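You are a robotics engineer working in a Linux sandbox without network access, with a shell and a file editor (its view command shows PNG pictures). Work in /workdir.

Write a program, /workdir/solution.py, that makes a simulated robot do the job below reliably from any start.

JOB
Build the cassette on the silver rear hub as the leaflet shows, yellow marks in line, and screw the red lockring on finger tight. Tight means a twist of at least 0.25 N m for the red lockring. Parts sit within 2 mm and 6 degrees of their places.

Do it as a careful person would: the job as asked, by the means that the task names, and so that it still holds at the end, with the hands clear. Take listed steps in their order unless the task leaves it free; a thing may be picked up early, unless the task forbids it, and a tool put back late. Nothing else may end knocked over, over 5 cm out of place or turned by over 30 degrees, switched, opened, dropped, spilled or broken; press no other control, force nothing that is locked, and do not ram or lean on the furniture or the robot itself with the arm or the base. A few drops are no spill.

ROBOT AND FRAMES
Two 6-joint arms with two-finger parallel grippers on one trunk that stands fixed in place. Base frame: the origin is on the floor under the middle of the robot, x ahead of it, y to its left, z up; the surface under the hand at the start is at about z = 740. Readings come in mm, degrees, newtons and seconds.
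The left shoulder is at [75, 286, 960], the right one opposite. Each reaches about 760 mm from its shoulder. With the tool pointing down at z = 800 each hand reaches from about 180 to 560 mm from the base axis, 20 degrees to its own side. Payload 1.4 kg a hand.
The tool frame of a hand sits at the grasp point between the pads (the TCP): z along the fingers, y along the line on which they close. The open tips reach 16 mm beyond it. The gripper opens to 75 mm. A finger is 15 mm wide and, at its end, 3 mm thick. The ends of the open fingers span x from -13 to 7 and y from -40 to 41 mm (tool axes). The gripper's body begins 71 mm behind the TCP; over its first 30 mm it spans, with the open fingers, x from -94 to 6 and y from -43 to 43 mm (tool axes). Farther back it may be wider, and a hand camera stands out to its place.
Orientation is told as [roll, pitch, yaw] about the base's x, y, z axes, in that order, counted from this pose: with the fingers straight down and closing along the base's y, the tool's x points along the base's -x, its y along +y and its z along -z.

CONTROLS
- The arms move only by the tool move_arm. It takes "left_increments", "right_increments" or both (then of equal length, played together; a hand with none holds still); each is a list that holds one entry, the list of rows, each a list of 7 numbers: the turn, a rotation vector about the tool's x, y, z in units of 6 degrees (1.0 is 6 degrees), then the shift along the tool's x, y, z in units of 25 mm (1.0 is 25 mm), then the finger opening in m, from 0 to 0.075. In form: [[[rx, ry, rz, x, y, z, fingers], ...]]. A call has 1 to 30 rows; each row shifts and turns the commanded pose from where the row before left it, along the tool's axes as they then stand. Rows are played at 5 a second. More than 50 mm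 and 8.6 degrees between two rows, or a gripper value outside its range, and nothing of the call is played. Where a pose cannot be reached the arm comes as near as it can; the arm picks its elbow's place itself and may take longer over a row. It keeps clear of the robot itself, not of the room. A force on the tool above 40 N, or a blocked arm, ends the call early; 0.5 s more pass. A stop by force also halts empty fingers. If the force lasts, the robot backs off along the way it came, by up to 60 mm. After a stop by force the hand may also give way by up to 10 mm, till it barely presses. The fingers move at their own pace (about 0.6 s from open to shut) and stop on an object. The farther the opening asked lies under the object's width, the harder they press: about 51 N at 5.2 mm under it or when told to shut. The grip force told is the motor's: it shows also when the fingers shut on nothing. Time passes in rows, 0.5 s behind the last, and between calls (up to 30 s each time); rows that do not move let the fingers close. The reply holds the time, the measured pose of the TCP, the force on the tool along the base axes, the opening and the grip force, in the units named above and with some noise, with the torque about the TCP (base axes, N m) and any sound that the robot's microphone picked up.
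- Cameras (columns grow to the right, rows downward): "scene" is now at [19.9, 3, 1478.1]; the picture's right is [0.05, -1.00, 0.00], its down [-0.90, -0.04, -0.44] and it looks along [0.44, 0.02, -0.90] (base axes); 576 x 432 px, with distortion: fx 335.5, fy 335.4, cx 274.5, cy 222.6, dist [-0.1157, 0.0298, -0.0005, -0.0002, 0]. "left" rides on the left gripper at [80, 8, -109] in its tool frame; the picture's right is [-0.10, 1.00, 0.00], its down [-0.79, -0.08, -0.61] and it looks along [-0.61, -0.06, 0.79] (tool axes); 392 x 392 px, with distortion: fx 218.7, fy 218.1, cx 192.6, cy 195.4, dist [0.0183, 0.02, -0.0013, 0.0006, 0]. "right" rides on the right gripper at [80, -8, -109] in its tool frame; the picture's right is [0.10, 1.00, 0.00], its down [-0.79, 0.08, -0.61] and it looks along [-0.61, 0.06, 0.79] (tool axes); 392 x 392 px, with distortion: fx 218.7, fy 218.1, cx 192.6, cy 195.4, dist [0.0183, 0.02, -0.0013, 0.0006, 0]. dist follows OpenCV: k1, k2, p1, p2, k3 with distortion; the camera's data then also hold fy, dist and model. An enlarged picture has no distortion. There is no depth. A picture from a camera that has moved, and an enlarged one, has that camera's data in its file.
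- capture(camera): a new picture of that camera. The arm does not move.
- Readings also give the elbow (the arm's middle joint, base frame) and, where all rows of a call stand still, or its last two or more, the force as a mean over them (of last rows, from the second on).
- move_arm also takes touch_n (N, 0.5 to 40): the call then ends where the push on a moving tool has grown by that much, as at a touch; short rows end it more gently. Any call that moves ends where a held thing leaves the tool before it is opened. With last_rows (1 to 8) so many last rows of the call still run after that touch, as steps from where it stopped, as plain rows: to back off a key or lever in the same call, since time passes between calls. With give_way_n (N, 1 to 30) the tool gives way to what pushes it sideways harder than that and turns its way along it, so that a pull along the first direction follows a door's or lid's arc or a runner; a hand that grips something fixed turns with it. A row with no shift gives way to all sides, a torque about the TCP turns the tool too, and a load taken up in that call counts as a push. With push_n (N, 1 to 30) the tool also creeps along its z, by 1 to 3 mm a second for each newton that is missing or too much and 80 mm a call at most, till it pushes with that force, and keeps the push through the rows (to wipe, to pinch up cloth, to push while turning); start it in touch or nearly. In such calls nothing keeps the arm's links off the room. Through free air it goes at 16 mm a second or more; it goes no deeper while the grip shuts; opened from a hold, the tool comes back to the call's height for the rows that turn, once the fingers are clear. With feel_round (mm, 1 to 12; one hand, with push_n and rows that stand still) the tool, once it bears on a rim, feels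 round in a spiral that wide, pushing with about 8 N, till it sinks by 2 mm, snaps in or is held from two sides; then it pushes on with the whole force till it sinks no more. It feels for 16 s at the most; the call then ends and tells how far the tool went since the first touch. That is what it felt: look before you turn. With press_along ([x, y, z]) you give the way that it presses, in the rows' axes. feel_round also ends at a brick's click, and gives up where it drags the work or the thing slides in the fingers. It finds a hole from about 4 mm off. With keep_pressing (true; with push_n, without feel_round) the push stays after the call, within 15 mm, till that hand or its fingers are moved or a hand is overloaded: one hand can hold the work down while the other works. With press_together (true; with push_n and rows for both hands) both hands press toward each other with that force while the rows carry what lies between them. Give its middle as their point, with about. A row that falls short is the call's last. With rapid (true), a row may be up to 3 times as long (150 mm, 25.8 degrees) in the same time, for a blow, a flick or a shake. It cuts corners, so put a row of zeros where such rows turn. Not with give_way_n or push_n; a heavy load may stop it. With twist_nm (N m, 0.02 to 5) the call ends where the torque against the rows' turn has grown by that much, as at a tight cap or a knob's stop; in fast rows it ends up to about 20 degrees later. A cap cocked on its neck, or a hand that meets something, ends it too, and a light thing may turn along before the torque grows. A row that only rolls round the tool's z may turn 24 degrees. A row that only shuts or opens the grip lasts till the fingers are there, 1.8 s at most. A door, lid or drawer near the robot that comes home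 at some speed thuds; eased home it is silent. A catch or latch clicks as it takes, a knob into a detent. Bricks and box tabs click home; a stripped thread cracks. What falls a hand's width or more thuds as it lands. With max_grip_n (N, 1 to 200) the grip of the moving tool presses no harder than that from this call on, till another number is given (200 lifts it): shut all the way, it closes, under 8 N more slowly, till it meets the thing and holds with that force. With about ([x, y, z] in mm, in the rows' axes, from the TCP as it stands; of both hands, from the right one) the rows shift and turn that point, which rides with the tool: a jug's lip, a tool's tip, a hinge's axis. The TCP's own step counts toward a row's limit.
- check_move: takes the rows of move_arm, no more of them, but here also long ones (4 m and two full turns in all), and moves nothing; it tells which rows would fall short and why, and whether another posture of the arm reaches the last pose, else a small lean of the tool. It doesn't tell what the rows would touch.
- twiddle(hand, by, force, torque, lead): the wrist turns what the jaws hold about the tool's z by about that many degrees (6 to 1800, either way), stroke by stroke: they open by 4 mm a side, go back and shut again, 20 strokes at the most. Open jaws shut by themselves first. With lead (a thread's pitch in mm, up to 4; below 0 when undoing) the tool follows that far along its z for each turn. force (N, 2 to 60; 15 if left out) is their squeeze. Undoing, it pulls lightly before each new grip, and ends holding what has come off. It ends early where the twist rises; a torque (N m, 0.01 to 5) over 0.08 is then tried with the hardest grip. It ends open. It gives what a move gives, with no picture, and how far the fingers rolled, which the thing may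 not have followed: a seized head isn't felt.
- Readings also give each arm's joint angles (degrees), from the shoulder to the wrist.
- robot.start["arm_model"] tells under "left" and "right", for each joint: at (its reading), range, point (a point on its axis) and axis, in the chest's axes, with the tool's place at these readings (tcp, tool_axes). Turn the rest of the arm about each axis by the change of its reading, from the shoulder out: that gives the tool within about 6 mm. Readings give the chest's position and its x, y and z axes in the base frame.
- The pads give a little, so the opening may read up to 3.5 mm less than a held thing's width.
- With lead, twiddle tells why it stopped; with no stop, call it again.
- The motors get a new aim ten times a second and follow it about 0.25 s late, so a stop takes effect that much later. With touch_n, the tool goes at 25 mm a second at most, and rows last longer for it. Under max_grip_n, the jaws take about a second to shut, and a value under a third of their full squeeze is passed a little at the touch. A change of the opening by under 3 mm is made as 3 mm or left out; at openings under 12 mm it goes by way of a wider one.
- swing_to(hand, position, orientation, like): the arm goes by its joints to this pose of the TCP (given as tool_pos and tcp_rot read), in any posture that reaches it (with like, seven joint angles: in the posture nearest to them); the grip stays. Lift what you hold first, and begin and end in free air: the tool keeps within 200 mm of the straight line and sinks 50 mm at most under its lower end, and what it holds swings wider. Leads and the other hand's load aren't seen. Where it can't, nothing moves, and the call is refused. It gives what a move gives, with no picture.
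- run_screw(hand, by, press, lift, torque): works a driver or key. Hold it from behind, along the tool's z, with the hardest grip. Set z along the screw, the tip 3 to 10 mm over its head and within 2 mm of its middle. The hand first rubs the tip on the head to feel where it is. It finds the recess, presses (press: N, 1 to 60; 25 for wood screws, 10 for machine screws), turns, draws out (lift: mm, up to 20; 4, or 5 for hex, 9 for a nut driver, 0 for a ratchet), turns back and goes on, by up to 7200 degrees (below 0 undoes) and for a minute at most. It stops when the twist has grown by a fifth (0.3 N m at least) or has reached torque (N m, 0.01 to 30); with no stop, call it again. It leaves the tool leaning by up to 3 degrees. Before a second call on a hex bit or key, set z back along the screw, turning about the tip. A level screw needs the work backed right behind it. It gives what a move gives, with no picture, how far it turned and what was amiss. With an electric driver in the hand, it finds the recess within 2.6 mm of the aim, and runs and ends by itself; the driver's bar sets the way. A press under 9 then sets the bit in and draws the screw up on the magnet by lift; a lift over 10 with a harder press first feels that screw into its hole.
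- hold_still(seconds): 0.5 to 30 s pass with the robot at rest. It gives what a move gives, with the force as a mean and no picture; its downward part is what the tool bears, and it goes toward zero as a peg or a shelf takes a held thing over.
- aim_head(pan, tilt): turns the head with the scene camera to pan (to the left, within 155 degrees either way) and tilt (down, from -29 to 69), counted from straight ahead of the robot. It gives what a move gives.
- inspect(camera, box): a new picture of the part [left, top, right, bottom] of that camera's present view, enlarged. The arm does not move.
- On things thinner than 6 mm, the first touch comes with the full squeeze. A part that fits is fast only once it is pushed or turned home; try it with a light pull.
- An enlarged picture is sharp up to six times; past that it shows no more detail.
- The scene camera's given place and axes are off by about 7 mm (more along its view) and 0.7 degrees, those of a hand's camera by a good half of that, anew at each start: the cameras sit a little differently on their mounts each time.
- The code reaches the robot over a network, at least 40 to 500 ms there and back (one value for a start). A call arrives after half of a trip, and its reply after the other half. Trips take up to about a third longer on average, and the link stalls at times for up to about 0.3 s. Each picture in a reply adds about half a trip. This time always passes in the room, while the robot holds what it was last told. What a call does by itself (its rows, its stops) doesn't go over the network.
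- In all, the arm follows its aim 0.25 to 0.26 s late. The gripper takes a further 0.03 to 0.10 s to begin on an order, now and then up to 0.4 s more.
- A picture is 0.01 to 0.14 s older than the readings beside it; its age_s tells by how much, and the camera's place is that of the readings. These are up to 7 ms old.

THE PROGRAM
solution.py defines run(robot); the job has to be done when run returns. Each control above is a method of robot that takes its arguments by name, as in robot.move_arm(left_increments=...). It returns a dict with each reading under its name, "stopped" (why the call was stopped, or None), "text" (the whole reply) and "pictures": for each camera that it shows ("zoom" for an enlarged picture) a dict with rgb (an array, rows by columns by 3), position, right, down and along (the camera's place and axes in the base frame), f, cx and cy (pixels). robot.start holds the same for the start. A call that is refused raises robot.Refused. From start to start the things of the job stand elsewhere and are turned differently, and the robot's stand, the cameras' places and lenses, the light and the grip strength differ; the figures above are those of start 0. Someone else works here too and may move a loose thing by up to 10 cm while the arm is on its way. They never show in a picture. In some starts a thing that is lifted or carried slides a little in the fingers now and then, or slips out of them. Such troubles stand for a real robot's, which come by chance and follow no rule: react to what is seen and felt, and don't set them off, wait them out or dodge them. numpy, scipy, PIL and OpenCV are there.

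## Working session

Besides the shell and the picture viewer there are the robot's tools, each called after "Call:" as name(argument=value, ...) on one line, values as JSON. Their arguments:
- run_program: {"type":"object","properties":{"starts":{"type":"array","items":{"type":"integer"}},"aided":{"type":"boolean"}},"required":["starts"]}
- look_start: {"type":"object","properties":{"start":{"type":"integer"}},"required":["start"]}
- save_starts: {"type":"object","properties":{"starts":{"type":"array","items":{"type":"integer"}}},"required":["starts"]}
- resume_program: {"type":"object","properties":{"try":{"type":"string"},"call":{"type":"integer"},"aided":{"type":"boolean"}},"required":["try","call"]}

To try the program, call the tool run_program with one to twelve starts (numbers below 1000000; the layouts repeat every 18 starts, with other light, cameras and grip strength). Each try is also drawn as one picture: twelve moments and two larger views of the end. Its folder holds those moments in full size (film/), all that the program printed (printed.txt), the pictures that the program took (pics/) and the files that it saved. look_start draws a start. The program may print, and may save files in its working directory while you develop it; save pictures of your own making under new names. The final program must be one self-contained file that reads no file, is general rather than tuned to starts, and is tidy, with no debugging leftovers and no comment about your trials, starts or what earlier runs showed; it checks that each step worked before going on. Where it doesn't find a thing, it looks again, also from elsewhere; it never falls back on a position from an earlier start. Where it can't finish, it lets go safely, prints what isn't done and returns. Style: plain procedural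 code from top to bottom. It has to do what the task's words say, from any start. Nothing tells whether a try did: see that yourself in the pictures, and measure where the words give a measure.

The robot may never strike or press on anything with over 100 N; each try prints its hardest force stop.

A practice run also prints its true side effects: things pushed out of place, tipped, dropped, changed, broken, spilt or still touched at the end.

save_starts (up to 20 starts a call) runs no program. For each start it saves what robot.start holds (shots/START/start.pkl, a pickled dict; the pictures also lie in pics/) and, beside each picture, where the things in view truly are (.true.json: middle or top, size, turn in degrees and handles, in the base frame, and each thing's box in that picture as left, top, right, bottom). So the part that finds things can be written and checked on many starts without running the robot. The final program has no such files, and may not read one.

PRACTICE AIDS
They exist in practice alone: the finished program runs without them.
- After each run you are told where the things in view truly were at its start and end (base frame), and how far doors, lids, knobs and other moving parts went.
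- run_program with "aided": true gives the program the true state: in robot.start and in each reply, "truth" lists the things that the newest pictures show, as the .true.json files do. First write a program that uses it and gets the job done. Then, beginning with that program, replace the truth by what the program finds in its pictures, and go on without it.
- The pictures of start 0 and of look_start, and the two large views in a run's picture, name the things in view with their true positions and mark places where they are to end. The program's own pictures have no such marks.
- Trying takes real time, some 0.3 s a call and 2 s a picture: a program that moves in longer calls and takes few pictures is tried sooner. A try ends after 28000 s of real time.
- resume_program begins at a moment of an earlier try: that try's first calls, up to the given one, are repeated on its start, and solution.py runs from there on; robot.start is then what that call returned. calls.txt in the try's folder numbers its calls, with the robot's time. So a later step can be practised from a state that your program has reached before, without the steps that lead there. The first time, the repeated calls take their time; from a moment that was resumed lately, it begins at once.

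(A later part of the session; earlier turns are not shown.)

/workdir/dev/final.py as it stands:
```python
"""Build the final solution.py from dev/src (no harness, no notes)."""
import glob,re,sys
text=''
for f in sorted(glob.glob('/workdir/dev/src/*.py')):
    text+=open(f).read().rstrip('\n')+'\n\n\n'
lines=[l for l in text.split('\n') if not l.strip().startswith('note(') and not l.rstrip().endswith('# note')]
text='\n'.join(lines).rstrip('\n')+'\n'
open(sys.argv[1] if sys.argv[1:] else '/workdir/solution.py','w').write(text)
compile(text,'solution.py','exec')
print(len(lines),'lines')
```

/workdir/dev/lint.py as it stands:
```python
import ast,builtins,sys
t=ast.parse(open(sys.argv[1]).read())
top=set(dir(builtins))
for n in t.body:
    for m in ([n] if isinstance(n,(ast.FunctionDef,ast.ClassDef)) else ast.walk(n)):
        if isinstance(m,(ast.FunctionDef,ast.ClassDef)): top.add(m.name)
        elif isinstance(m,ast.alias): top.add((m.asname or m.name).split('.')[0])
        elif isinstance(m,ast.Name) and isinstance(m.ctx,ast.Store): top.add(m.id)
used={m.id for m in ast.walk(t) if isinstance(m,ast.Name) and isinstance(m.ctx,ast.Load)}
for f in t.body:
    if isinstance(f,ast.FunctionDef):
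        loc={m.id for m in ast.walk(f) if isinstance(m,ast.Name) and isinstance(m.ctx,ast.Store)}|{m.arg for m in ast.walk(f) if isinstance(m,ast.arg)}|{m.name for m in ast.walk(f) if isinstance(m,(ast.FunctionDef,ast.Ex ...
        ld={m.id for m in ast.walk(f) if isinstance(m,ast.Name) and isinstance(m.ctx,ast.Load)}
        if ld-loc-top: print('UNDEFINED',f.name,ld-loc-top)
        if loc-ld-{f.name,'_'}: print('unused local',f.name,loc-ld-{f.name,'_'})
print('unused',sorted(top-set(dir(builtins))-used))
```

```bash
cd /workdir; ls runs | tail -15; ls runs/057_start200
```

```text
056_start97
056_start98
056_start99
057_start200
057_start201
057_start202
057_start203
057_start204
057_start205
057_start206
057_start207
057_start208
057_start209
057_start210
057_start211
calls.txt
cp_0_0.txt
cp_0_1.txt
cp_10_0.txt
cp_11_0.txt
cp_12_0.txt
cp_13_0.txt
cp_14_0.txt
cp_15_0.txt
cp_1_0.txt
cp_2_0.txt
cp_3_0.txt
cp_4_0.txt
cp_5_0.txt
cp_6_0.txt
cp_7_0.txt
cp_8_0.txt
cp_9_0.txt
film
film.png
fit
fit_001.jpg
fit_001.pkl
fit_002.jpg
fit_002.pkl
fit_003.jpg
fit_003.pkl
fit_004.jpg
fit_004.pkl
fit_005.jpg
fit_005.pkl
fit_006.jpg
fit_006.pkl
fit_007.jpg
fit_007.pkl
fit_008.jpg
fit_008.pkl
fit_009.jpg
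fit_009.pkl
fit_010.jpg
fit_010.pkl
fit_011.jpg
fit_011.pkl
fit_012.jpg
fit_012.pkl
fit_013.jpg
fit_013.pkl
fit_014.jpg
fit_014.pkl
fit_015.jpg
fit_015.pkl
fit_016.jpg
fit_016.pkl
fit_017.jpg
fit_017.pkl
fit_018.jpg
fit_018.pkl
fit_019.jpg
fit_019.pkl
fit_020.jpg
fit_020.pkl
fit_021.jpg
fit_021.pkl
fit_022.jpg
fit_022.pkl
fit_023.jpg
fit_023.pkl
fit_024.jpg
fit_024.pkl
fit_025.jpg
fit_025.pkl
fit_026.jpg
fit_026.pkl
fit_027.jpg
fit_027.pkl
fit_028.jpg
fit_028.pkl
fit_029.jpg
fit_029.pkl
fit_030.jpg
fit_030.pkl
fit_031.jpg
fit_031.pkl
fit_032.jpg
fit_032.pkl
fit_033.jpg
fit_033.pkl
fit_034.jpg
fit_034.pkl
fit_035.jpg
fit_035.pkl
fit_036.jpg
fit_036.pkl
fit_037.jpg
fit_037.pkl
fit_038.jpg
fit_038.pkl
fit_039.jpg
fit_039.pkl
fit_040.jpg
fit_040.pkl
fit_041.jpg
fit_041.pkl
fit_042.jpg
fit_042.pkl
fit_043.jpg
fit_043.pkl
fit_044.jpg
fit_044.pkl
fit_045.jpg
fit_045.pkl
fit_046.jpg
fit_046.pkl
fit_047.jpg
fit_047.pkl
fit_048.jpg
fit_048.pkl
fit_049.jpg
fit_049.pkl
fit_050.jpg
fit_050.pkl
fit_051.jpg
fit_051.pkl
fit_052.jpg
fit_052.pkl
fit_053.jpg
fit_053.pkl
fit_054.jpg
fit_054.pkl
fit_055.jpg
fit_055.pkl
fit_056.jpg
fit_056.pkl
fit_057.jpg
fit_057.pkl
fit_058.jpg
fit_058.pkl
fit_059.jpg
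fit_059.pkl
fit_060.jpg
fit_060.pkl
fit_061.jpg
fit_061.pkl
fit_062.jpg
fit_062.pkl
fit_063.jpg
fit_063.pkl
fit_064.jpg
fit_064.pkl
fit_065.jpg
fit_065.pkl
fit_066.jpg
fit_066.pkl
fit_067.jpg
fit_067.pkl
fit_068.jpg
fit_068.pkl
fit_069.jpg
fit_069.pkl
fit_070.jpg
fit_070.pkl
fit_071.jpg
fit_071.pkl
fit_072.jpg
fit_072.pkl
fit_073.jpg
fit_073.pkl
fit_074.jpg
fit_074.pkl
fit_075.jpg
fit_075.pkl
fit_076.jpg
fit_076.pkl
fit_077.jpg
fit_077.pkl
fit_078.jpg
fit_078.pkl
fit_079.jpg
fit_079.pkl
fit_080.jpg
fit_080.pkl
fit_081.jpg
fit_081.pkl
fit_082.jpg
fit_082.pkl
fit_083.jpg
fit_083.pkl
fit_084.jpg
fit_084.pkl
fit_085.jpg
fit_085.pkl
fit_086.jpg
fit_086.pkl
fit_087.jpg
fit_087.pkl
fit_088.jpg
fit_088.pkl
fit_089.jpg
fit_089.pkl
fit_090.jpg
fit_090.pkl
fit_091.jpg
fit_091.pkl
fit_092.jpg
fit_092.pkl
fit_093.jpg
fit_093.pkl
fit_094.jpg
fit_094.pkl
fit_095.jpg
fit_095.pkl
fit_096.jpg
fit_096.pkl
fit_097.jpg
fit_097.pkl
fit_098.jpg
fit_098.pkl
fit_099.jpg
fit_099.pkl
fit_100.jpg
fit_100.pkl
fit_101.jpg
fit_101.pkl
fit_102.jpg
fit_102.pkl
fit_103.jpg
fit_103.pkl
fit_104.jpg
fit_104.pkl
fit_105.jpg
fit_105.pkl
fit_106.jpg
fit_106.pkl
fit_107.jpg
fit_107.pkl
fit_108.jpg
fit_108.pkl
fit_109.jpg
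fit_109.pkl
fit_110.jpg
fit_110.pkl
fit_111.jpg
fit_111.pkl
fit_112.jpg
fit_112.pkl
fit_113.jpg
fit_113.pkl
fit_114.jpg
fit_114.pkl
fit_115.jpg
fit_115.pkl
fit_116.jpg
fit_116.pkl
fit_117.jpg
fit_117.pkl
fit_118.jpg
fit_118.pkl
fit_119.jpg
fit_119.pkl
fit_120.jpg
fit_120.pkl
fit_121.jpg
fit_121.pkl
fit_122.jpg
fit_122.pkl
fit_123.jpg
fit_123.pkl
fit_124.jpg
fit_124.pkl
fit_125.jpg
fit_125.pkl
fit_126.jpg
fit_126.pkl
fit_127.jpg
fit_127.pkl
fit_128.jpg
fit_128.pkl
fit_129.jpg
fit_129.pkl
fit_130.jpg
fit_130.pkl
fit_131.jpg
fit_131.pkl
fit_132.jpg
fit_132.pkl
fit_133.jpg
fit_133.pkl
fit_134.jpg
fit_134.pkl
fit_135.jpg
fit_135.pkl
fit_136.jpg
fit_136.pkl
fit_137.jpg
fit_137.pkl
fit_138.jpg
fit_138.pkl
fit_139.jpg
fit_139.pkl
fit_140.jpg
fit_140.pkl
fit_141.jpg
fit_141.pkl
fit_142.jpg
fit_142.pkl
fit_143.jpg
fit_143.pkl
fit_144.jpg
fit_144.pkl
fit_145.jpg
fit_145.pkl
fit_146.jpg
fit_146.pkl
fit_147.jpg
fit_147.pkl
fit_148.jpg
fit_148.pkl
fit_149.jpg
fit_149.pkl
fit_150.jpg
fit_150.pkl
fit_151.jpg
fit_151.pkl
fit_152.jpg
fit_152.pkl
fit_153.jpg
fit_153.pkl
fit_154.jpg
fit_154.pkl
fit_155.jpg
fit_155.pkl
fit_156.jpg
fit_156.pkl
fit_157.jpg
fit_157.pkl
fit_158.jpg
fit_158.pkl
fit_159.jpg
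fit_159.pkl
fit_160.jpg
fit_160.pkl
fit_161.jpg
fit_161.pkl
fit_162.jpg
fit_162.pkl
fit_163.jpg
fit_163.pkl
fit_164.jpg
fit_164.pkl
fit_165.jpg
fit_165.pkl
fit_166.jpg
fit_166.pkl
fit_167.jpg
fit_167.pkl
fit_168.jpg
fit_168.pkl
fit_169.jpg
fit_169.pkl
fit_170.jpg
fit_170.pkl
fit_171.jpg
fit_171.pkl
fit_172.jpg
fit_172.pkl
fit_173.jpg
fit_173.pkl
fit_174.jpg
fit_174.pkl
fit_175.jpg
fit_175.pkl
fit_176.jpg
fit_176.pkl
fit_177.jpg
fit_177.pkl
fit_178.jpg
fit_178.pkl
fit_179.jpg
fit_179.pkl
fit_180.jpg
fit_180.pkl
fit_181.jpg
fit_181.pkl
fit_182.jpg
fit_182.pkl
fit_183.jpg
fit_183.pkl
fit_184.jpg
fit_184.pkl
fit_185.jpg
fit_185.pkl
fit_186.jpg
fit_186.pkl
fit_187.jpg
fit_187.pkl
fit_188.jpg
fit_188.pkl
fit_189.jpg
fit_189.pkl
fit_190.jpg
fit_190.pkl
fit_191.jpg
fit_191.pkl
fit_192.jpg
fit_192.pkl
fit_193.jpg
fit_193.pkl
fit_194.jpg
fit_194.pkl
fit_195.jpg
fit_195.pkl
fit_196.jpg
fit_196.pkl
fit_197.jpg
fit_197.pkl
fit_198.jpg
fit_198.pkl
fit_199.jpg
fit_199.pkl
fit_200.jpg
fit_200.pkl
fit_201.jpg
fit_201.pkl
fit_202.jpg
fit_202.pkl
fit_203.jpg
fit_203.pkl
fit_204.jpg
fit_204.pkl
fit_205.jpg
fit_205.pkl
fit_206.jpg
fit_206.pkl
fit_207.jpg
fit_207.pkl
fit_208.jpg
fit_208.pkl
fit_209.jpg
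fit_209.pkl
fit_210.jpg
fit_210.pkl
fit_211.jpg
fit_211.pkl
fit_212.jpg
fit_212.pkl
fit_213.jpg
fit_213.pkl
fit_214.jpg
fit_214.pkl
fit_215.jpg
fit_215.pkl
fit_216.jpg
fit_216.pkl
fit_217.jpg
fit_217.pkl
fit_218.jpg
fit_218.pkl
fit_219.jpg
fit_219.pkl
fit_220.jpg
fit_220.pkl
fit_221.jpg
fit_221.pkl
fit_222.jpg
fit_222.pkl
fit_223.jpg
fit_223.pkl
fit_224.jpg
fit_224.pkl
fit_225.jpg
fit_225.pkl
fit_226.jpg
fit_226.pkl
fit_227.jpg
fit_227.pkl
fit_228.jpg
fit_228.pkl
fit_229.jpg
fit_229.pkl
fit_230.jpg
fit_230.pkl
fit_231.jpg
fit_231.pkl
fit_232.jpg
fit_232.pkl
fit_233.jpg
fit_233.pkl
fit_234.jpg
fit_234.pkl
fit_235.jpg
fit_235.pkl
fit_236.jpg
fit_236.pkl
fit_237.jpg
fit_237.pkl
fit_238.jpg
fit_238.pkl
fit_239.jpg
fit_239.pkl
fit_240.jpg
fit_240.pkl
fit_241.jpg
fit_241.pkl
fit_242.jpg
fit_242.pkl
fit_243.jpg
fit_243.pkl
fit_244.jpg
fit_244.pkl
fit_245.jpg
fit_245.pkl
fit_246.jpg
fit_246.pkl
fit_247.jpg
fit_247.pkl
fit_248.jpg
fit_248.pkl
fit_249.jpg
fit_249.pkl
fit_250.jpg
fit_250.pkl
fit_251.jpg
fit_251.pkl
fit_252.jpg
fit_252.pkl
fit_253.jpg
fit_253.pkl
fit_254.jpg
fit_254.pkl
fit_255.jpg
fit_255.pkl
fit_256.jpg
fit_256.pkl
fit_257.jpg
fit_257.pkl
fit_258.jpg
fit_258.pkl
fit_259.jpg
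fit_259.pkl
fit_260.jpg
fit_260.pkl
fit_261.jpg
fit_261.pkl
fit_262.jpg
fit_262.pkl
fit_263.jpg
fit_263.pkl
fit_264.jpg
fit_264.pkl
fit_265.jpg
fit_265.pkl
fit_266.jpg
fit_266.pkl
fit_267.jpg
fit_267.pkl
fit_268.jpg
fit_268.pkl
fit_269.jpg
fit_269.pkl
fit_270.jpg
fit_270.pkl
fit_271.jpg
fit_271.pkl
fit_272.jpg
fit_272.pkl
fit_273.jpg
fit_273.pkl
fit_274.jpg
fit_274.pkl
fit_275.jpg
fit_275.pkl
fit_276.jpg
fit_276.pkl
fit_277.jpg
fit_277.pkl
fit_278.jpg
fit_278.pkl
fit_279.jpg
fit_279.pkl
fit_280.jpg
fit_280.pkl
fit_281.jpg
fit_281.pkl
fit_282.jpg
fit_282.pkl
fit_283.jpg
fit_283.pkl
fit_284.jpg
fit_284.pkl
fit_285.jpg
fit_285.pkl
fit_286.jpg
fit_286.pkl
fit_287.jpg
fit_287.pkl
fit_288.jpg
fit_288.pkl
fit_289.jpg
fit_289.pkl
fit_290.jpg
fit_290.pkl
fit_291.jpg
fit_291.pkl
fit_292.jpg
fit_292.pkl
fit_293.jpg
fit_293.pkl
fit_294.jpg
fit_294.pkl
fit_295.jpg
fit_295.pkl
fit_296.jpg
fit_296.pkl
fit_297.jpg
fit_297.pkl
fit_298.jpg
fit_298.pkl
fit_299.jpg
fit_299.pkl
fit_300.jpg
fit_300.pkl
fit_301.jpg
fit_301.pkl
fit_302.jpg
fit_302.pkl
fit_303.jpg
fit_303.pkl
fit_304.jpg
fit_304.pkl
fit_305.jpg
fit_305.pkl
fit_306.jpg
fit_306.pkl
fit_307.jpg
fit_307.pkl
fit_308.jpg
fit_308.pkl
fit_309.jpg
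fit_309.pkl
fit_310.jpg
fit_310.pkl
fit_311.jpg
fit_311.pkl
fit_312.jpg
fit_312.pkl
fit_313.jpg
fit_313.pkl
fit_314.jpg
fit_314.pkl
fit_315.jpg
fit_315.pkl
fit_316.jpg
fit_316.pkl
fit_317.jpg
fit_317.pkl
fit_318.jpg
fit_318.pkl
fit_319.jpg
fit_319.pkl
fit_320.jpg
fit_320.pkl
fit_321.jpg
fit_321.pkl
fit_322.jpg
fit_322.pkl
fit_323.jpg
fit_323.pkl
fit_324.jpg
fit_324.pkl
fit_325.jpg
fit_325.pkl
fit_326.jpg
fit_326.pkl
fit_327.jpg
fit_327.pkl
fit_328.jpg
fit_328.pkl
fit_329.jpg
fit_329.pkl
fit_330.jpg
fit_330.pkl
fit_331.jpg
fit_331.pkl
fit_332.jpg
fit_332.pkl
fit_333.jpg
fit_333.pkl
fit_334.jpg
fit_334.pkl
fit_335.jpg
fit_335.pkl
fit_336.jpg
fit_336.pkl
fit_337.jpg
fit_337.pkl
fit_338.jpg
fit_338.pkl
fit_339.jpg
fit_339.pkl
fit_340.jpg
fit_340.pkl
fit_341.jpg
fit_341.pkl
fit_342.jpg
fit_342.pkl
fit_343.jpg
fit_343.pkl
fit_344.jpg
fit_344.pkl
fit_345.jpg
fit_345.pkl
fit_346.jpg
fit_346.pkl
fit_347.jpg
fit_347.pkl
fit_348.jpg
fit_348.pkl
fit_349.jpg
fit_349.pkl
fit_350.jpg
fit_350.pkl
fit_351.jpg
fit_351.pkl
fit_352.jpg
fit_352.pkl
fit_353.jpg
fit_353.pkl
fit_354.jpg
fit_354.pkl
fit_355.jpg
fit_355.pkl
fit_356.jpg
fit_356.pkl
fit_357.jpg
fit_357.pkl
fit_358.jpg
fit_358.pkl
fit_359.jpg
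fit_359.pkl
fit_360.jpg
fit_360.pkl
fit_361.jpg
fit_361.pkl
fit_362.jpg
fit_362.pkl
fit_363.jpg
fit_363.pkl
fit_364.jpg
fit_364.pkl
fit_365.jpg
fit_365.pkl
fit_366.jpg
fit_366.pkl
fit_367.jpg
fit_367.pkl
fit_368.jpg
fit_368.pkl
fit_369.jpg
fit_369.pkl
fit_370.jpg
fit_370.pkl
fit_371.jpg
fit_371.pkl
fit_372.jpg
fit_372.pkl
fit_373.jpg
fit_373.pkl
fit_374.jpg
fit_374.pkl
fit_375.jpg
fit_375.pkl
fit_376.jpg
fit_376.pkl
fit_377.jpg
fit_377.pkl
fit_378.jpg
fit_378.pkl
fit_379.jpg
fit_379.pkl
fit_380.jpg
fit_380.pkl
fit_381.jpg
fit_381.pkl
fit_382.jpg
fit_382.pkl
fit_383.jpg
fit_383.pkl
fit_384.jpg
fit_384.pkl
fit_385.jpg
fit_385.pkl
fit_386.jpg
fit_386.pkl
fit_387.jpg
fit_387.pkl
fit_388.jpg
fit_388.pkl
fit_389.jpg
fit_389.pkl
fit_390.jpg
fit_390.pkl
fit_391.jpg
fit_391.pkl
fit_392.jpg
fit_392.pkl
fit_393.jpg
fit_393.pkl
fit_394.jpg
fit_394.pkl
fit_395.jpg
fit_395.pkl
fit_396.jpg
fit_396.pkl
fit_397.jpg
fit_397.pkl
fit_398.jpg
fit_398.pkl
fit_399.jpg
fit_399.pkl
fit_400.jpg
fit_400.pkl
fit_401.jpg
fit_401.pkl
fit_402.jpg
fit_402.pkl
fit_403.jpg
fit_403.pkl
fit_404.jpg
fit_404.pkl
fit_405.jpg
fit_405.pkl
fit_406.jpg
fit_406.pkl
fit_407.jpg
fit_407.pkl
fit_408.jpg
fit_408.pkl
fit_409.jpg
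fit_409.pkl
fit_410.jpg
fit_410.pkl
fit_411.jpg
fit_411.pkl
fit_412.jpg
fit_412.pkl
fit_413.jpg
fit_413.pkl
fit_414.jpg
fit_414.pkl
fit_415.jpg
fit_415.pkl
fit_416.jpg
fit_416.pkl
fit_417.jpg
fit_417.pkl
fit_418.jpg
fit_418.pkl
fit_419.jpg
fit_419.pkl
fit_420.jpg
fit_420.pkl
fit_421.jpg
fit_421.pkl
fit_422.jpg
fit_422.pkl
fit_423.jpg
fit_423.pkl
fit_424.jpg
fit_424.pkl
fit_425.jpg
fit_425.pkl
fit_426.jpg
fit_426.pkl
fit_427.jpg
fit_427.pkl
fit_428.jpg
fit_428.pkl
fit_429.jpg
fit_429.pkl
fit_430.jpg
fit_430.pkl
fit_431.jpg
fit_431.pkl
fit_432.jpg
fit_432.pkl
fit_433.jpg
fit_433.pkl
fit_434.jpg
fit_434.pkl
fit_435.jpg
fit_435.pkl
fit_436.jpg
fit_436.pkl
fit_437.jpg
fit_437.pkl
fit_438.jpg
fit_438.pkl
fit_439.jpg
fit_439.pkl
fit_440.jpg
fit_440.pkl
fit_441.jpg
fit_441.pkl
fit_442.jpg
fit_442.pkl
fit_443.jpg
fit_443.pkl
fit_444.jpg
fit_444.pkl
fit_445.jpg
fit_445.pkl
fit_446.jpg
fit_446.pkl
fit_447.jpg
fit_447.pkl
fit_448.jpg
fit_448.pkl
fit_449.jpg
fit_449.pkl
fit_450.jpg
fit_450.pkl
fit_451.jpg
fit_451.pkl
fit_452.jpg
fit_452.pkl
fit_453.jpg
fit_453.pkl
fit_454.jpg
fit_454.pkl
fit_455.jpg
fit_455.pkl
fit_456.jpg
fit_456.pkl
fit_457.jpg
fit_457.pkl
fit_458.jpg
fit_458.pkl
fit_459.jpg
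fit_459.pkl
fit_460.jpg
fit_460.pkl
fit_461.jpg
fit_461.pkl
fit_462.jpg
fit_462.pkl
fit_463.jpg
fit_463.pkl
fit_464.jpg
fit_464.pkl
fit_465.jpg
fit_465.pkl
fit_466.jpg
fit_466.pkl
fit_467.jpg
fit_467.pkl
fit_468.jpg
fit_468.pkl
fit_469.jpg
fit_469.pkl
fit_470.jpg
fit_470.pkl
fit_471.jpg
fit_471.pkl
fit_472.jpg
fit_472.pkl
fit_473.jpg
fit_473.pkl
fit_474.jpg
fit_474.pkl
fit_475.jpg
fit_475.pkl
fit_476.jpg
fit_476.pkl
fit_477.jpg
fit_477.pkl
fit_478.jpg
fit_478.pkl
fit_479.jpg
fit_479.pkl
fit_480.jpg
fit_480.pkl
fit_481.jpg
fit_481.pkl
fit_482.jpg
fit_482.pkl
fit_483.jpg
fit_483.pkl
fit_484.jpg
fit_484.pkl
fit_485.jpg
fit_485.pkl
fit_486.jpg
fit_486.pkl
fit_487.jpg
fit_487.pkl
fit_488.jpg
fit_488.pkl
fit_489.jpg
fit_489.pkl
fit_490.jpg
fit_490.pkl
fit_491.jpg
fit_491.pkl
fit_492.jpg
fit_492.pkl
fit_493.jpg
fit_493.pkl
fit_494.jpg
fit_494.pkl
fit_495.jpg
fit_495.pkl
fit_496.jpg
fit_496.pkl
fit_497.jpg
fit_497.pkl
fit_498.jpg
fit_498.pkl
fit_499.jpg
fit_499.pkl
fit_500.jpg
fit_500.pkl
fit_501.jpg
fit_501.pkl
fit_502.jpg
fit_502.pkl
fit_503.jpg
fit_503.pkl
fit_504.jpg
fit_504.pkl
fit_505.jpg
fit_505.pkl
fit_506.jpg
fit_506.pkl
fit_507.jpg
fit_507.pkl
fit_508.jpg
fit_508.pkl
fit_509.jpg
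fit_509.pkl
fit_510.jpg
fit_510.pkl
fit_511.jpg
fit_511.pkl
fit_512.jpg
fit_512.pkl
fit_513.jpg
fit_513.pkl
fit_514.jpg
fit_514.pkl
fit_515.jpg
fit_515.pkl
fit_516.jpg
fit_516.pkl
fit_517.jpg
fit_517.pkl
fit_518.jpg
fit_518.pkl
fit_519.jpg
fit_519.pkl
fit_520.jpg
fit_520.pkl
log.txt
pairs.txt
pics
printed.txt
solution.py
texts.txt
```

```bash
cd /workdir && python3 dev/final.py && python3 dev/lint.py solution.py; sed -n 1,420p solution.py
```

```text
2251 lines
unused local finger_outline {'eye'}
unused local pick {None}
unused local come_to_fallen {None}
unused local take_fallen {None}
unused local retrieve {None}
unused ['run']
from contextlib import suppress
from functools import cache
from itertools import product
from types import SimpleNamespace

import cv2
import numpy as np
from scipy.signal import fftconvolve
from scipy.spatial.transform import Rotation

# ---------------------------------------------------------------- geometry
# Lengths are in mm and angles in degrees. A pose is a pair (position, axes).

UP = np.array([0.0, 0.0, 1.0])
HAND_DOWN = np.diag([-1.0, 1.0, -1.0])
SIDE = {"left": 1, "right": -1}
OTHER = {"left": "right", "right": "left"}


class Trouble(Exception):
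    """A step that could not be completed."""


def turn(vector):
    return Rotation.from_rotvec(np.asarray(vector, float), degrees=True).as_matrix()


def turn_vector(axes):
    return Rotation.from_matrix(axes).as_rotvec(degrees=True)


def about(axis, angle):
    c, s = np.cos(np.radians(angle)), np.sin(np.radians(angle))
    i, j = {"x": (1, 2), "y": (2, 0), "z": (0, 1)}[axis]
    axes = np.eye(3)
    axes[i, i], axes[i, j], axes[j, i], axes[j, j] = c, -s, s, c
    return axes


def norm(vector):
    return float(np.linalg.norm(vector))


def unit(vector):
    return vector / np.linalg.norm(vector, axis=-1, keepdims=True)


def wrap(angle):
    return (angle + 180) % 360 - 180


def bearing(vector):
    return float(np.degrees(np.arctan2(vector[1], vector[0])))


def polar(radius, angle, z=0.0):
    angle = np.radians(angle)
    return np.stack(np.broadcast_arrays(radius * np.cos(angle), radius * np.sin(angle), z), -1).astype(float)


def compose(a, b):
    return a[0] + a[1] @ b[0], a[1] @ b[1]


def inverse(a):
    return -a[1].T @ a[0], a[1].T


def relative(a, b):
    """Pose b in the frame of pose a."""
    return compose(inverse(a), b)


def difference(a, b):
    """The shift and the turn that lead from pose b to pose a."""
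    return np.r_[a[0] - b[0], turn_vector(a[1] @ b[1].T)]


def shifted(pose, shift):
    return pose[0] + shift, pose[1]


def between(a, b, share):
    return a[0] + (b[0] - a[0]) * share, turn(turn_vector(b[1] @ a[1].T) * share) @ a[1]


def levelling(axes):
    """The least rotation that stands the z of these axes upright."""
    axis = np.cross(axes[:, 2], UP)
    return turn(axis / max(norm(axis), 1e-9) * tilt_of(axes))


def tilt_of(axes):
    return float(np.degrees(np.arccos(np.clip(axes[2, 2], -1, 1))))


def heading(axes):
    return bearing((levelling(axes) @ axes)[:, 0])


# ---------------------------------------------------------------- fitting outlines to pictures
# A view is a picture with its camera's pose (columns: right, down, along).
# An outline is a function of the eye's place in a thing's own frame. It gives rows of
# edge point (3), edge direction (3), weight (1) for the edges that can be seen from there.


def camera_pose(picture):
    axes = np.column_stack([picture["right"], picture["down"], picture["along"]])
    return np.array(picture["position"], float), Rotation.from_matrix(axes).as_matrix()


def make_view(picture, pose):
    return {"pose": pose, "f": np.array([picture["f"], picture.get("fy", picture["f"])]),
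            "centre": np.array([picture["cx"], picture["cy"]]), "dist": picture.get("dist"),
            "image": np.asarray(picture["rgb"], np.float32), "hidden": None}


def project(view, points):
    local = (points - view["pose"][0]) @ view["pose"][1]
    flat = local[..., :2] / np.maximum(local[..., 2:], 1.0)
    if view["dist"] is not None:
        r2 = np.minimum((flat ** 2).sum(-1, keepdims=True), 2.0)
        flat = flat * (1 + view["dist"][0] * r2 + view["dist"][1] * r2 ** 2)
    return flat * view["f"] + view["centre"]


def in_picture(view, pixels, margin):
    size = np.array(view["image"].shape[1::-1]) - 1
    return ((pixels >= margin) & (pixels <= size - margin)).all(-1)


def sample(image, pixels):
    pixels = pixels.astype(np.float32)
    return cv2.remap(image, pixels[..., 0], pixels[..., 1], cv2.INTER_LINEAR, borderMode=cv2.BORDER_REPLICATE)


def colours(view, pose, points):
    """The colours seen at points that are given in the frame of pose."""
    pixels = project(view, points @ pose[1].T + pose[0])
    return sample(view["image"], pixels.reshape(-1, pixels.shape[-2], 2)).reshape(*points.shape[:-1], 3)


def projected_edges(view, outline, pose):
    """World points, pixels, image normals and weights of the outline's edges within the picture."""
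    edges = outline((view["pose"][0] - pose[0]) @ pose[1])
    points = edges[:, :3] @ pose[1].T + pose[0]
    pixels = project(view, points)
    along = project(view, points + 0.01 * edges[:, 3:6] @ pose[1].T) - pixels
    normals = unit(along[:, ::-1] * [1, -1] + 1e-12)
    keep = in_picture(view, pixels, 3) & (edges[:, 6] > 0)
    if view["hidden"]:
        keep &= ~view["hidden"](points)
    return points[keep], pixels[keep], normals[keep], edges[keep, 6]


def hiding(view, tests):
    """The view with these further tests for points that are hidden in it."""
    return {**view, "hidden": lambda points: np.any([test(points) for test in [view["hidden"], *tests]], axis=0)}


def visible_share(view, outline, pose):
    return projected_edges(view, outline, pose)[3].sum() / outline((view["pose"][0] - pose[0]) @ pose[1])[:, 6].sum()


def facing(eye, pose):
    """How squarely the eye looks at the top face of a thing: 1 from straight above, 0 edge on."""
    return float(unit(eye - pose[0]) @ pose[1][:, 2])


def nearest_edges(view, pixels, normals, reach):
    """Distance along each normal to the clearest edge nearby, and how sure that edge is (0 to 1)."""
    steps = np.arange(-reach - 2.5, reach + 2.6, 0.5)
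    line = pixels[:, None] + steps[:, None] * normals[:, None]
    side = normals[:, None, ::-1] * [1, -1]
    profile = sum(sample(view["image"], line + k * side) for k in (-1, 0, 1)) / 3
    kernel = np.arange(-4, 5) * np.exp(-0.5 * (np.arange(-4, 5) / 1.6) ** 2)
    slope = cv2.filter2D(profile, -1, (kernel / (kernel @ np.arange(-2, 2.1, 0.5)))[None])
    slope = np.linalg.norm(slope, axis=2) / np.sqrt(1.0 + profile.mean(2) / 40)
    left, middle, right = slope[:, 3:-5], slope[:, 4:-4], slope[:, 5:-3]
    peaks = np.where((middle >= left) & (middle > right), middle, 0)
    best = (np.sqrt(peaks) * np.exp(-0.5 * (steps[4:-4] / reach) ** 2)).argmax(1)
    rows = np.arange(len(best))
    a, b, c = left[rows, best], middle[rows, best], right[rows, best]
    offset = steps[4:-4][best] + 0.25 * np.clip((a - c) / np.minimum(a - 2 * b + c, -1e-6), -2, 2)
    return offset, np.clip((peaks[rows, best] - 1.2) / 3.0, 0, 1)


def refine(views, outline, pose, slack, reaches=(6, 4, 2.5, 1.5), anchor=None):
    """Fit a pose to the edges in the views. Slack is how far it may lie from anchor, along
    and about the anchor's axes. Gives the pose and the share of the outline that was matched."""
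    anchor = anchor or pose
    frame = np.kron(np.eye(2), anchor[1].T)
    stiffness = frame.T @ np.diag(1.0 / np.asarray(slack, float) ** 2) @ frame
    share = 0.0
    for reach in reaches:
        blocks = []
        for view in views:
            points, pixels, normals, weights = projected_edges(view, outline, pose)
            if len(points) < 8:
                continue
            offsets, sure = nearest_edges(view, pixels, normals, reach)
            pull = np.column_stack([((project(view, points + step) - pixels) * normals).sum(1) * 100
                                    for step in np.eye(3) * 0.01])
            blocks.append(np.column_stack([pull, np.radians(np.cross(points - pose[0], pull)), offsets, sure, weights]))
        if not blocks:
            return pose, 0.0
        blocks = np.vstack(blocks)
        slopes, offsets, sure, weights = blocks[:, :6], blocks[:, 6], blocks[:, 7], blocks[:, 8]
        away = difference(pose, anchor)
        step = np.zeros(6)
        for spread in np.geomspace(reach, max(reach / 5, 0.35), 6):
            trust = sure * weights / (1 + ((offsets - slopes @ step) / spread) ** 2) ** 1.5
            weighted = slopes.T * trust / (1 + spread) ** 2
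            step = np.linalg.solve(weighted @ slopes + stiffness, weighted @ offsets - stiffness @ away)
        pose = pose[0] + step[:3], turn(step[3:]) @ pose[1]
        share = float((weights * sure * (np.abs(offsets - slopes @ step) < 0.8)).sum() / weights.sum())
    return pose, share


def edge_maps(view):
    """Half-size maps of edge strength for twelve edge directions."""
    if "edge maps" not in view:
        image = cv2.GaussianBlur(view["image"], (0, 0), 1.0)
        scale = 8 * np.sqrt(1.0 + image.mean(2, keepdims=True) / 40)
        dx, dy = cv2.Sobel(image, -1, 1, 0) / scale, cv2.Sobel(image, -1, 0, 1) / scale
        xx, xy, yy = (dx * dx).sum(2), (dx * dy).sum(2), (dy * dy).sum(2)
        total = xx + yy + 1e-6
        maps = []
        for c, s, _ in polar(1, np.arange(0, 180, 15)):
            part = (c * c * xx + 2 * c * s * xy + s * s * yy) / total
            strength = (part ** 4 * total / (total + 6.0)).astype(np.float32)
            maps.append(cv2.GaussianBlur(strength, (0, 0), 1.2)[::2, ::2])
        view["edge maps"] = np.array(maps)
    return view["edge maps"]


def direction_bins(normals):
    return np.round(np.arctan2(normals[:, 1], normals[:, 0]) / np.radians(15)).astype(int) % 12


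def search(view, outline, guesses, span, keep=4):
    """Slide each guessed pose across the line of sight by up to span; give the best few."""
    eye = view["pose"][0]
    if not guesses:
        return []
    depth = (guesses[0][0] - eye) @ view["pose"][1][:, 2]
    reach = int(span * view["f"][0] / depth / 2) + 1
    maps = np.pad(edge_maps(view), ((0, 0), (reach, reach), (reach, reach)))
    found = []
    for pose in guesses:
        _, pixels, normals, weights = projected_edges(view, outline, pose)
        if len(pixels) < 8:
            continue
        picks = np.linspace(0, len(pixels) - 1, min(len(pixels), 200)).astype(int)
        bins, cells = direction_bins(normals), np.round(pixels / 2).astype(int)
        score = sum(weights[i] * maps[bins[i], cells[i, 1]:cells[i, 1] + 2 * reach + 1,
                                      cells[i, 0]:cells[i, 0] + 2 * reach + 1] for i in picks)
        row, column = np.unravel_index(score.argmax(), score.shape)
        sight = (pose[0] - eye) @ view["pose"][1]
        moved = sight + np.r_[2 * (np.array([column, row]) - reach) * sight[2] / view["f"], 0]
        swing = turn(view["pose"][1] @ np.degrees(np.cross(unit(sight), unit(moved))))
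        found.append((score.max() / weights[picks].sum(), (eye + view["pose"][1] @ moved, swing @ pose[1])))
    return [pose for _, pose in sorted(found, key=lambda item: -item[0])[:keep]]


def triangulate(views, outline, pose, eye, span):
    """Slide the pose along the line of sight from eye to where all the views agree best."""
    shifts = np.arange(-span, span + 0.1, 0.3)[:, None] * unit(pose[0] - eye)
    score = np.zeros(len(shifts))
    for view in views:
        points, _, normals, weights = projected_edges(view, outline, pose)
        maps = edge_maps(view)
        cells = np.round(project(view, points + shifts[:, None]) / 2).astype(int).clip(0, np.array(maps.shape[:0:-1]) - 1)
        score += maps[direction_bins(normals), cells[..., 1], cells[..., 0]] @ weights
    return shifted(pose, shifts[score.argmax()])


def guesses_round(view, pose, depth, tilt, spin):
    """Poses spread along the line of sight, tipped toward the eye, and spun about their z."""
    sight = unit(pose[0] - view["pose"][0])
    across = unit(np.cross(sight, pose[1][:, 2]))

    def spread(span, step):
        count = int(np.ceil(span / step - 0.5))
        return np.arange(-count, count + 1) * step

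    distance = norm(pose[0] - view["pose"][0])
    return [(pose[0] + d * sight, turn(t * across) @ turn(r * sight) @ pose[1] @ about("z", s))
            for d in spread(depth, 0.03 * distance) for t in spread(tilt, 2.5)
            for r in spread(tilt, 4.0) for s in spread(spin, 3.5)]


def locate(views, outline, pose, slack, span, depth=0.0, tilt=0.0, spin=0.0):
    """Search for the outline near pose in each view, then fit it to all of them."""
    starts = [pose]
    for view in views:
        found = search(view, outline, guesses_round(view, pose, depth, tilt, spin), span)
        starts += [triangulate(views, outline, start, view["pose"][0], 1.5 * span) if views[1:] else start for start in found]
    fits = [refine(views, outline, start, slack, (6, 4, 4, 2.5, 1.5), pose) for start in starts]
    return max(fits, key=lambda fit: fit[1])


# ---------------------------------------------------------------- the shapes of the things
# A part's frame lies in the middle of its top face, with z up and x toward its yellow mark.
# The hub's frame lies in the middle of the freehub's top rim, with x toward its yellow stripe.

SPROCKETS = (28, 24, 21, 19, 17, 15, 13, 11)
LIGHTENING_HOLES = {28: (38.25, 3.8), 24: (34.25, 3.9), 21: (31.2, 3.25), 19: (29.18, 2.1)}
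LEAFLET_ORDER = [28] + [kind for teeth in SPROCKETS[1:-1] for kind in ("spacer", teeth)] + [11, "lockring"]
FREEHUB_LENGTH = 33.35
AXLE_HEIGHT = 8.2
STUB_HEIGHT = 3.8
RIBS = [(22.5, 7.3)] + [(middle, 9.8) for middle in range(60, 301, 40)] + [(337.5, 7.3)]


def name_of(kind):
    return f"{kind}-tooth sprocket" if kind in SPROCKETS else kind


def pitch_radius(teeth):
    return 6.35 / np.sin(np.pi / teeth)


def radius_of(kind):
    return {"spacer": 21.5, "lockring": 20.0}.get(kind) or pitch_radius(kind) + 2


def height_of(kind):
    return {"spacer": 2.85, "lockring": 10.0, 11: 4.8}.get(kind, 1.8)


def rim_height_of(kind):
    return {"spacer": 3.0, "lockring": 4.5}.get(kind, 1.8)


def pedestal_of(kind):
    """The radius and the height of the pedestal that such a part lies on, and the radius of the stub in its bore."""
    return {"spacer": (19.5, 21.8, 17.0), "lockring": (14.4, 11.5, 10.4)}.get(kind, (19.5, 19.6, 15.2))


def stack_top(stack):
    """The height in the hub's frame that these parts reach on it."""
    return sum(height_of(kind) for kind in stack) - FREEHUB_LENGTH


def stack_levels(stack):
    return [(kind, stack_top(stack[:count + 1])) for count, kind in enumerate(stack)]


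def segment(a, b, count, weight=1.0):
    a, b = np.asarray(a, float), np.asarray(b, float)
    points = a + (b - a) * (np.arange(count)[:, None] + 0.5) / count
    return np.column_stack([points, np.tile(unit(b - a), (count, 1)), np.full(count, weight)])


def arc(radius, z, count, weight=1.0, middle=0.0, half=180.0, centre=(0, 0, 0)):
    angles = middle + half * ((np.arange(count) + 0.5) * 2 / count - 1)
    return np.column_stack([polar(radius, angles, z) + centre, polar(1, angles + 90), np.full(count, weight)])


def behind_cylinder(points, eye, radius, top, bottom):
    """Which points are hidden from the eye by an upright cylinder round the z axis."""
    sight = eye - points
    rise = np.where(np.abs(sight[:, 2]) < 1e-6, 1e-6, sight[:, 2])
    ends = np.sort([(bottom - points[:, 2]) / rise, (top - points[:, 2]) / rise], axis=0).clip(0, 1)
    closest = -(points[:, :2] * sight[:, :2]).sum(1) / ((sight[:, :2] ** 2).sum(1) + 1e-9)
    passing = points[:, :2] + sight[:, :2] * closest.clip(ends[0], ends[1])[:, None]
    return (ends[1] - ends[0] > 1e-3) & (np.linalg.norm(passing, axis=1) < radius)


def without(edges, hidden):
    return np.column_stack([edges[:, :6], edges[:, 6] * ~hidden])


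@cache
def sprocket_outline(teeth):
    pitch, backward = 360 / teeth, [1, 1, 1, -1, -1, -1, 1]
    angles = 90 + pitch * (0.5 + np.arange(teeth)[:, None] + [-0.305, -0.075, 0.075, 0.305, 0.5])
    corners = polar(pitch_radius(teeth) - 2.8 / teeth + np.array([-2.43, 3.02, 3.02, -2.43, -3.63]), angles)
    if teeth == 11:
        corners[:, [0, 3]] += 0.25 * (corners[:, [1, 2]] - corners[:, [0, 3]])
    rim = [segment(tooth[a], tooth[a + 1], count) for tooth in corners for a, count in ((0, 3), (1, 1), (2, 3))]
    if teeth > 11:
        rim += [segment(tooth[3], tooth[4], 1) for tooth in corners]
        rim += [segment(tooth[4], after[0], 1) for tooth, after in zip(corners, np.roll(corners, -1, 0))]
    count = sum(len(rows) for rows in rim)
    if teeth in LIGHTENING_HOLES:
        circle, radius = LIGHTENING_HOLES[teeth]
        rim += [arc(radius, 0, 8, centre=polar(circle, angle)) * backward for angle in range(15, 360, 30)]
    bore = [arc(16.2, 0, 2, 1.0, angle, 7) for angle in range(0, 360, 40)]
    bore += [arc(17.66, 0, 2, 1.0, angle, 7) for angle, _ in RIBS]
    rim = np.vstack(rim + [np.vstack(bore) * backward])
    outward = np.cross(rim[:, 3:6], UP)

    def outline(eye):
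        facing = ((eye - rim[:, :3]) * outward).sum(1) > 0
        under = rim[:count][facing[:count]] - [0, 0, 1.8, 0, 0, 0, 0.4]
        return np.vstack([np.column_stack([rim[:, :6], np.where(facing, 0.5, 1.0)]), under])

    return outline


def ring_outline(outer, inner, thickness, depth):
    def outline(eye):
        near = bearing(eye)
        side = 1.0 if norm(eye[:2]) > 0.45 * eye[2] else 0.0
        return np.vstack([arc(outer, 0, 36, 1.0, near + 180, 90), arc(outer, 0, 36, 0.5, near, 90),
                          arc(outer, -thickness, 30, side, near, 75), arc(inner, 0, 30, 1.0, near, 90),
                          arc(inner, 0, 30, 0.5, near + 180, 90), arc(inner, -depth, 16, 0.5 * side, near + 180, 45)])

    return outline


def part_outline(kind):
    if kind == "spacer":
        return ring_outline(21.45, 17.6, 2.1, 2.2)
    if kind == "lockring":
        return ring_outline(19.68, 11.58, 4.4, 5.2)
    return sprocket_outline(kind)
```

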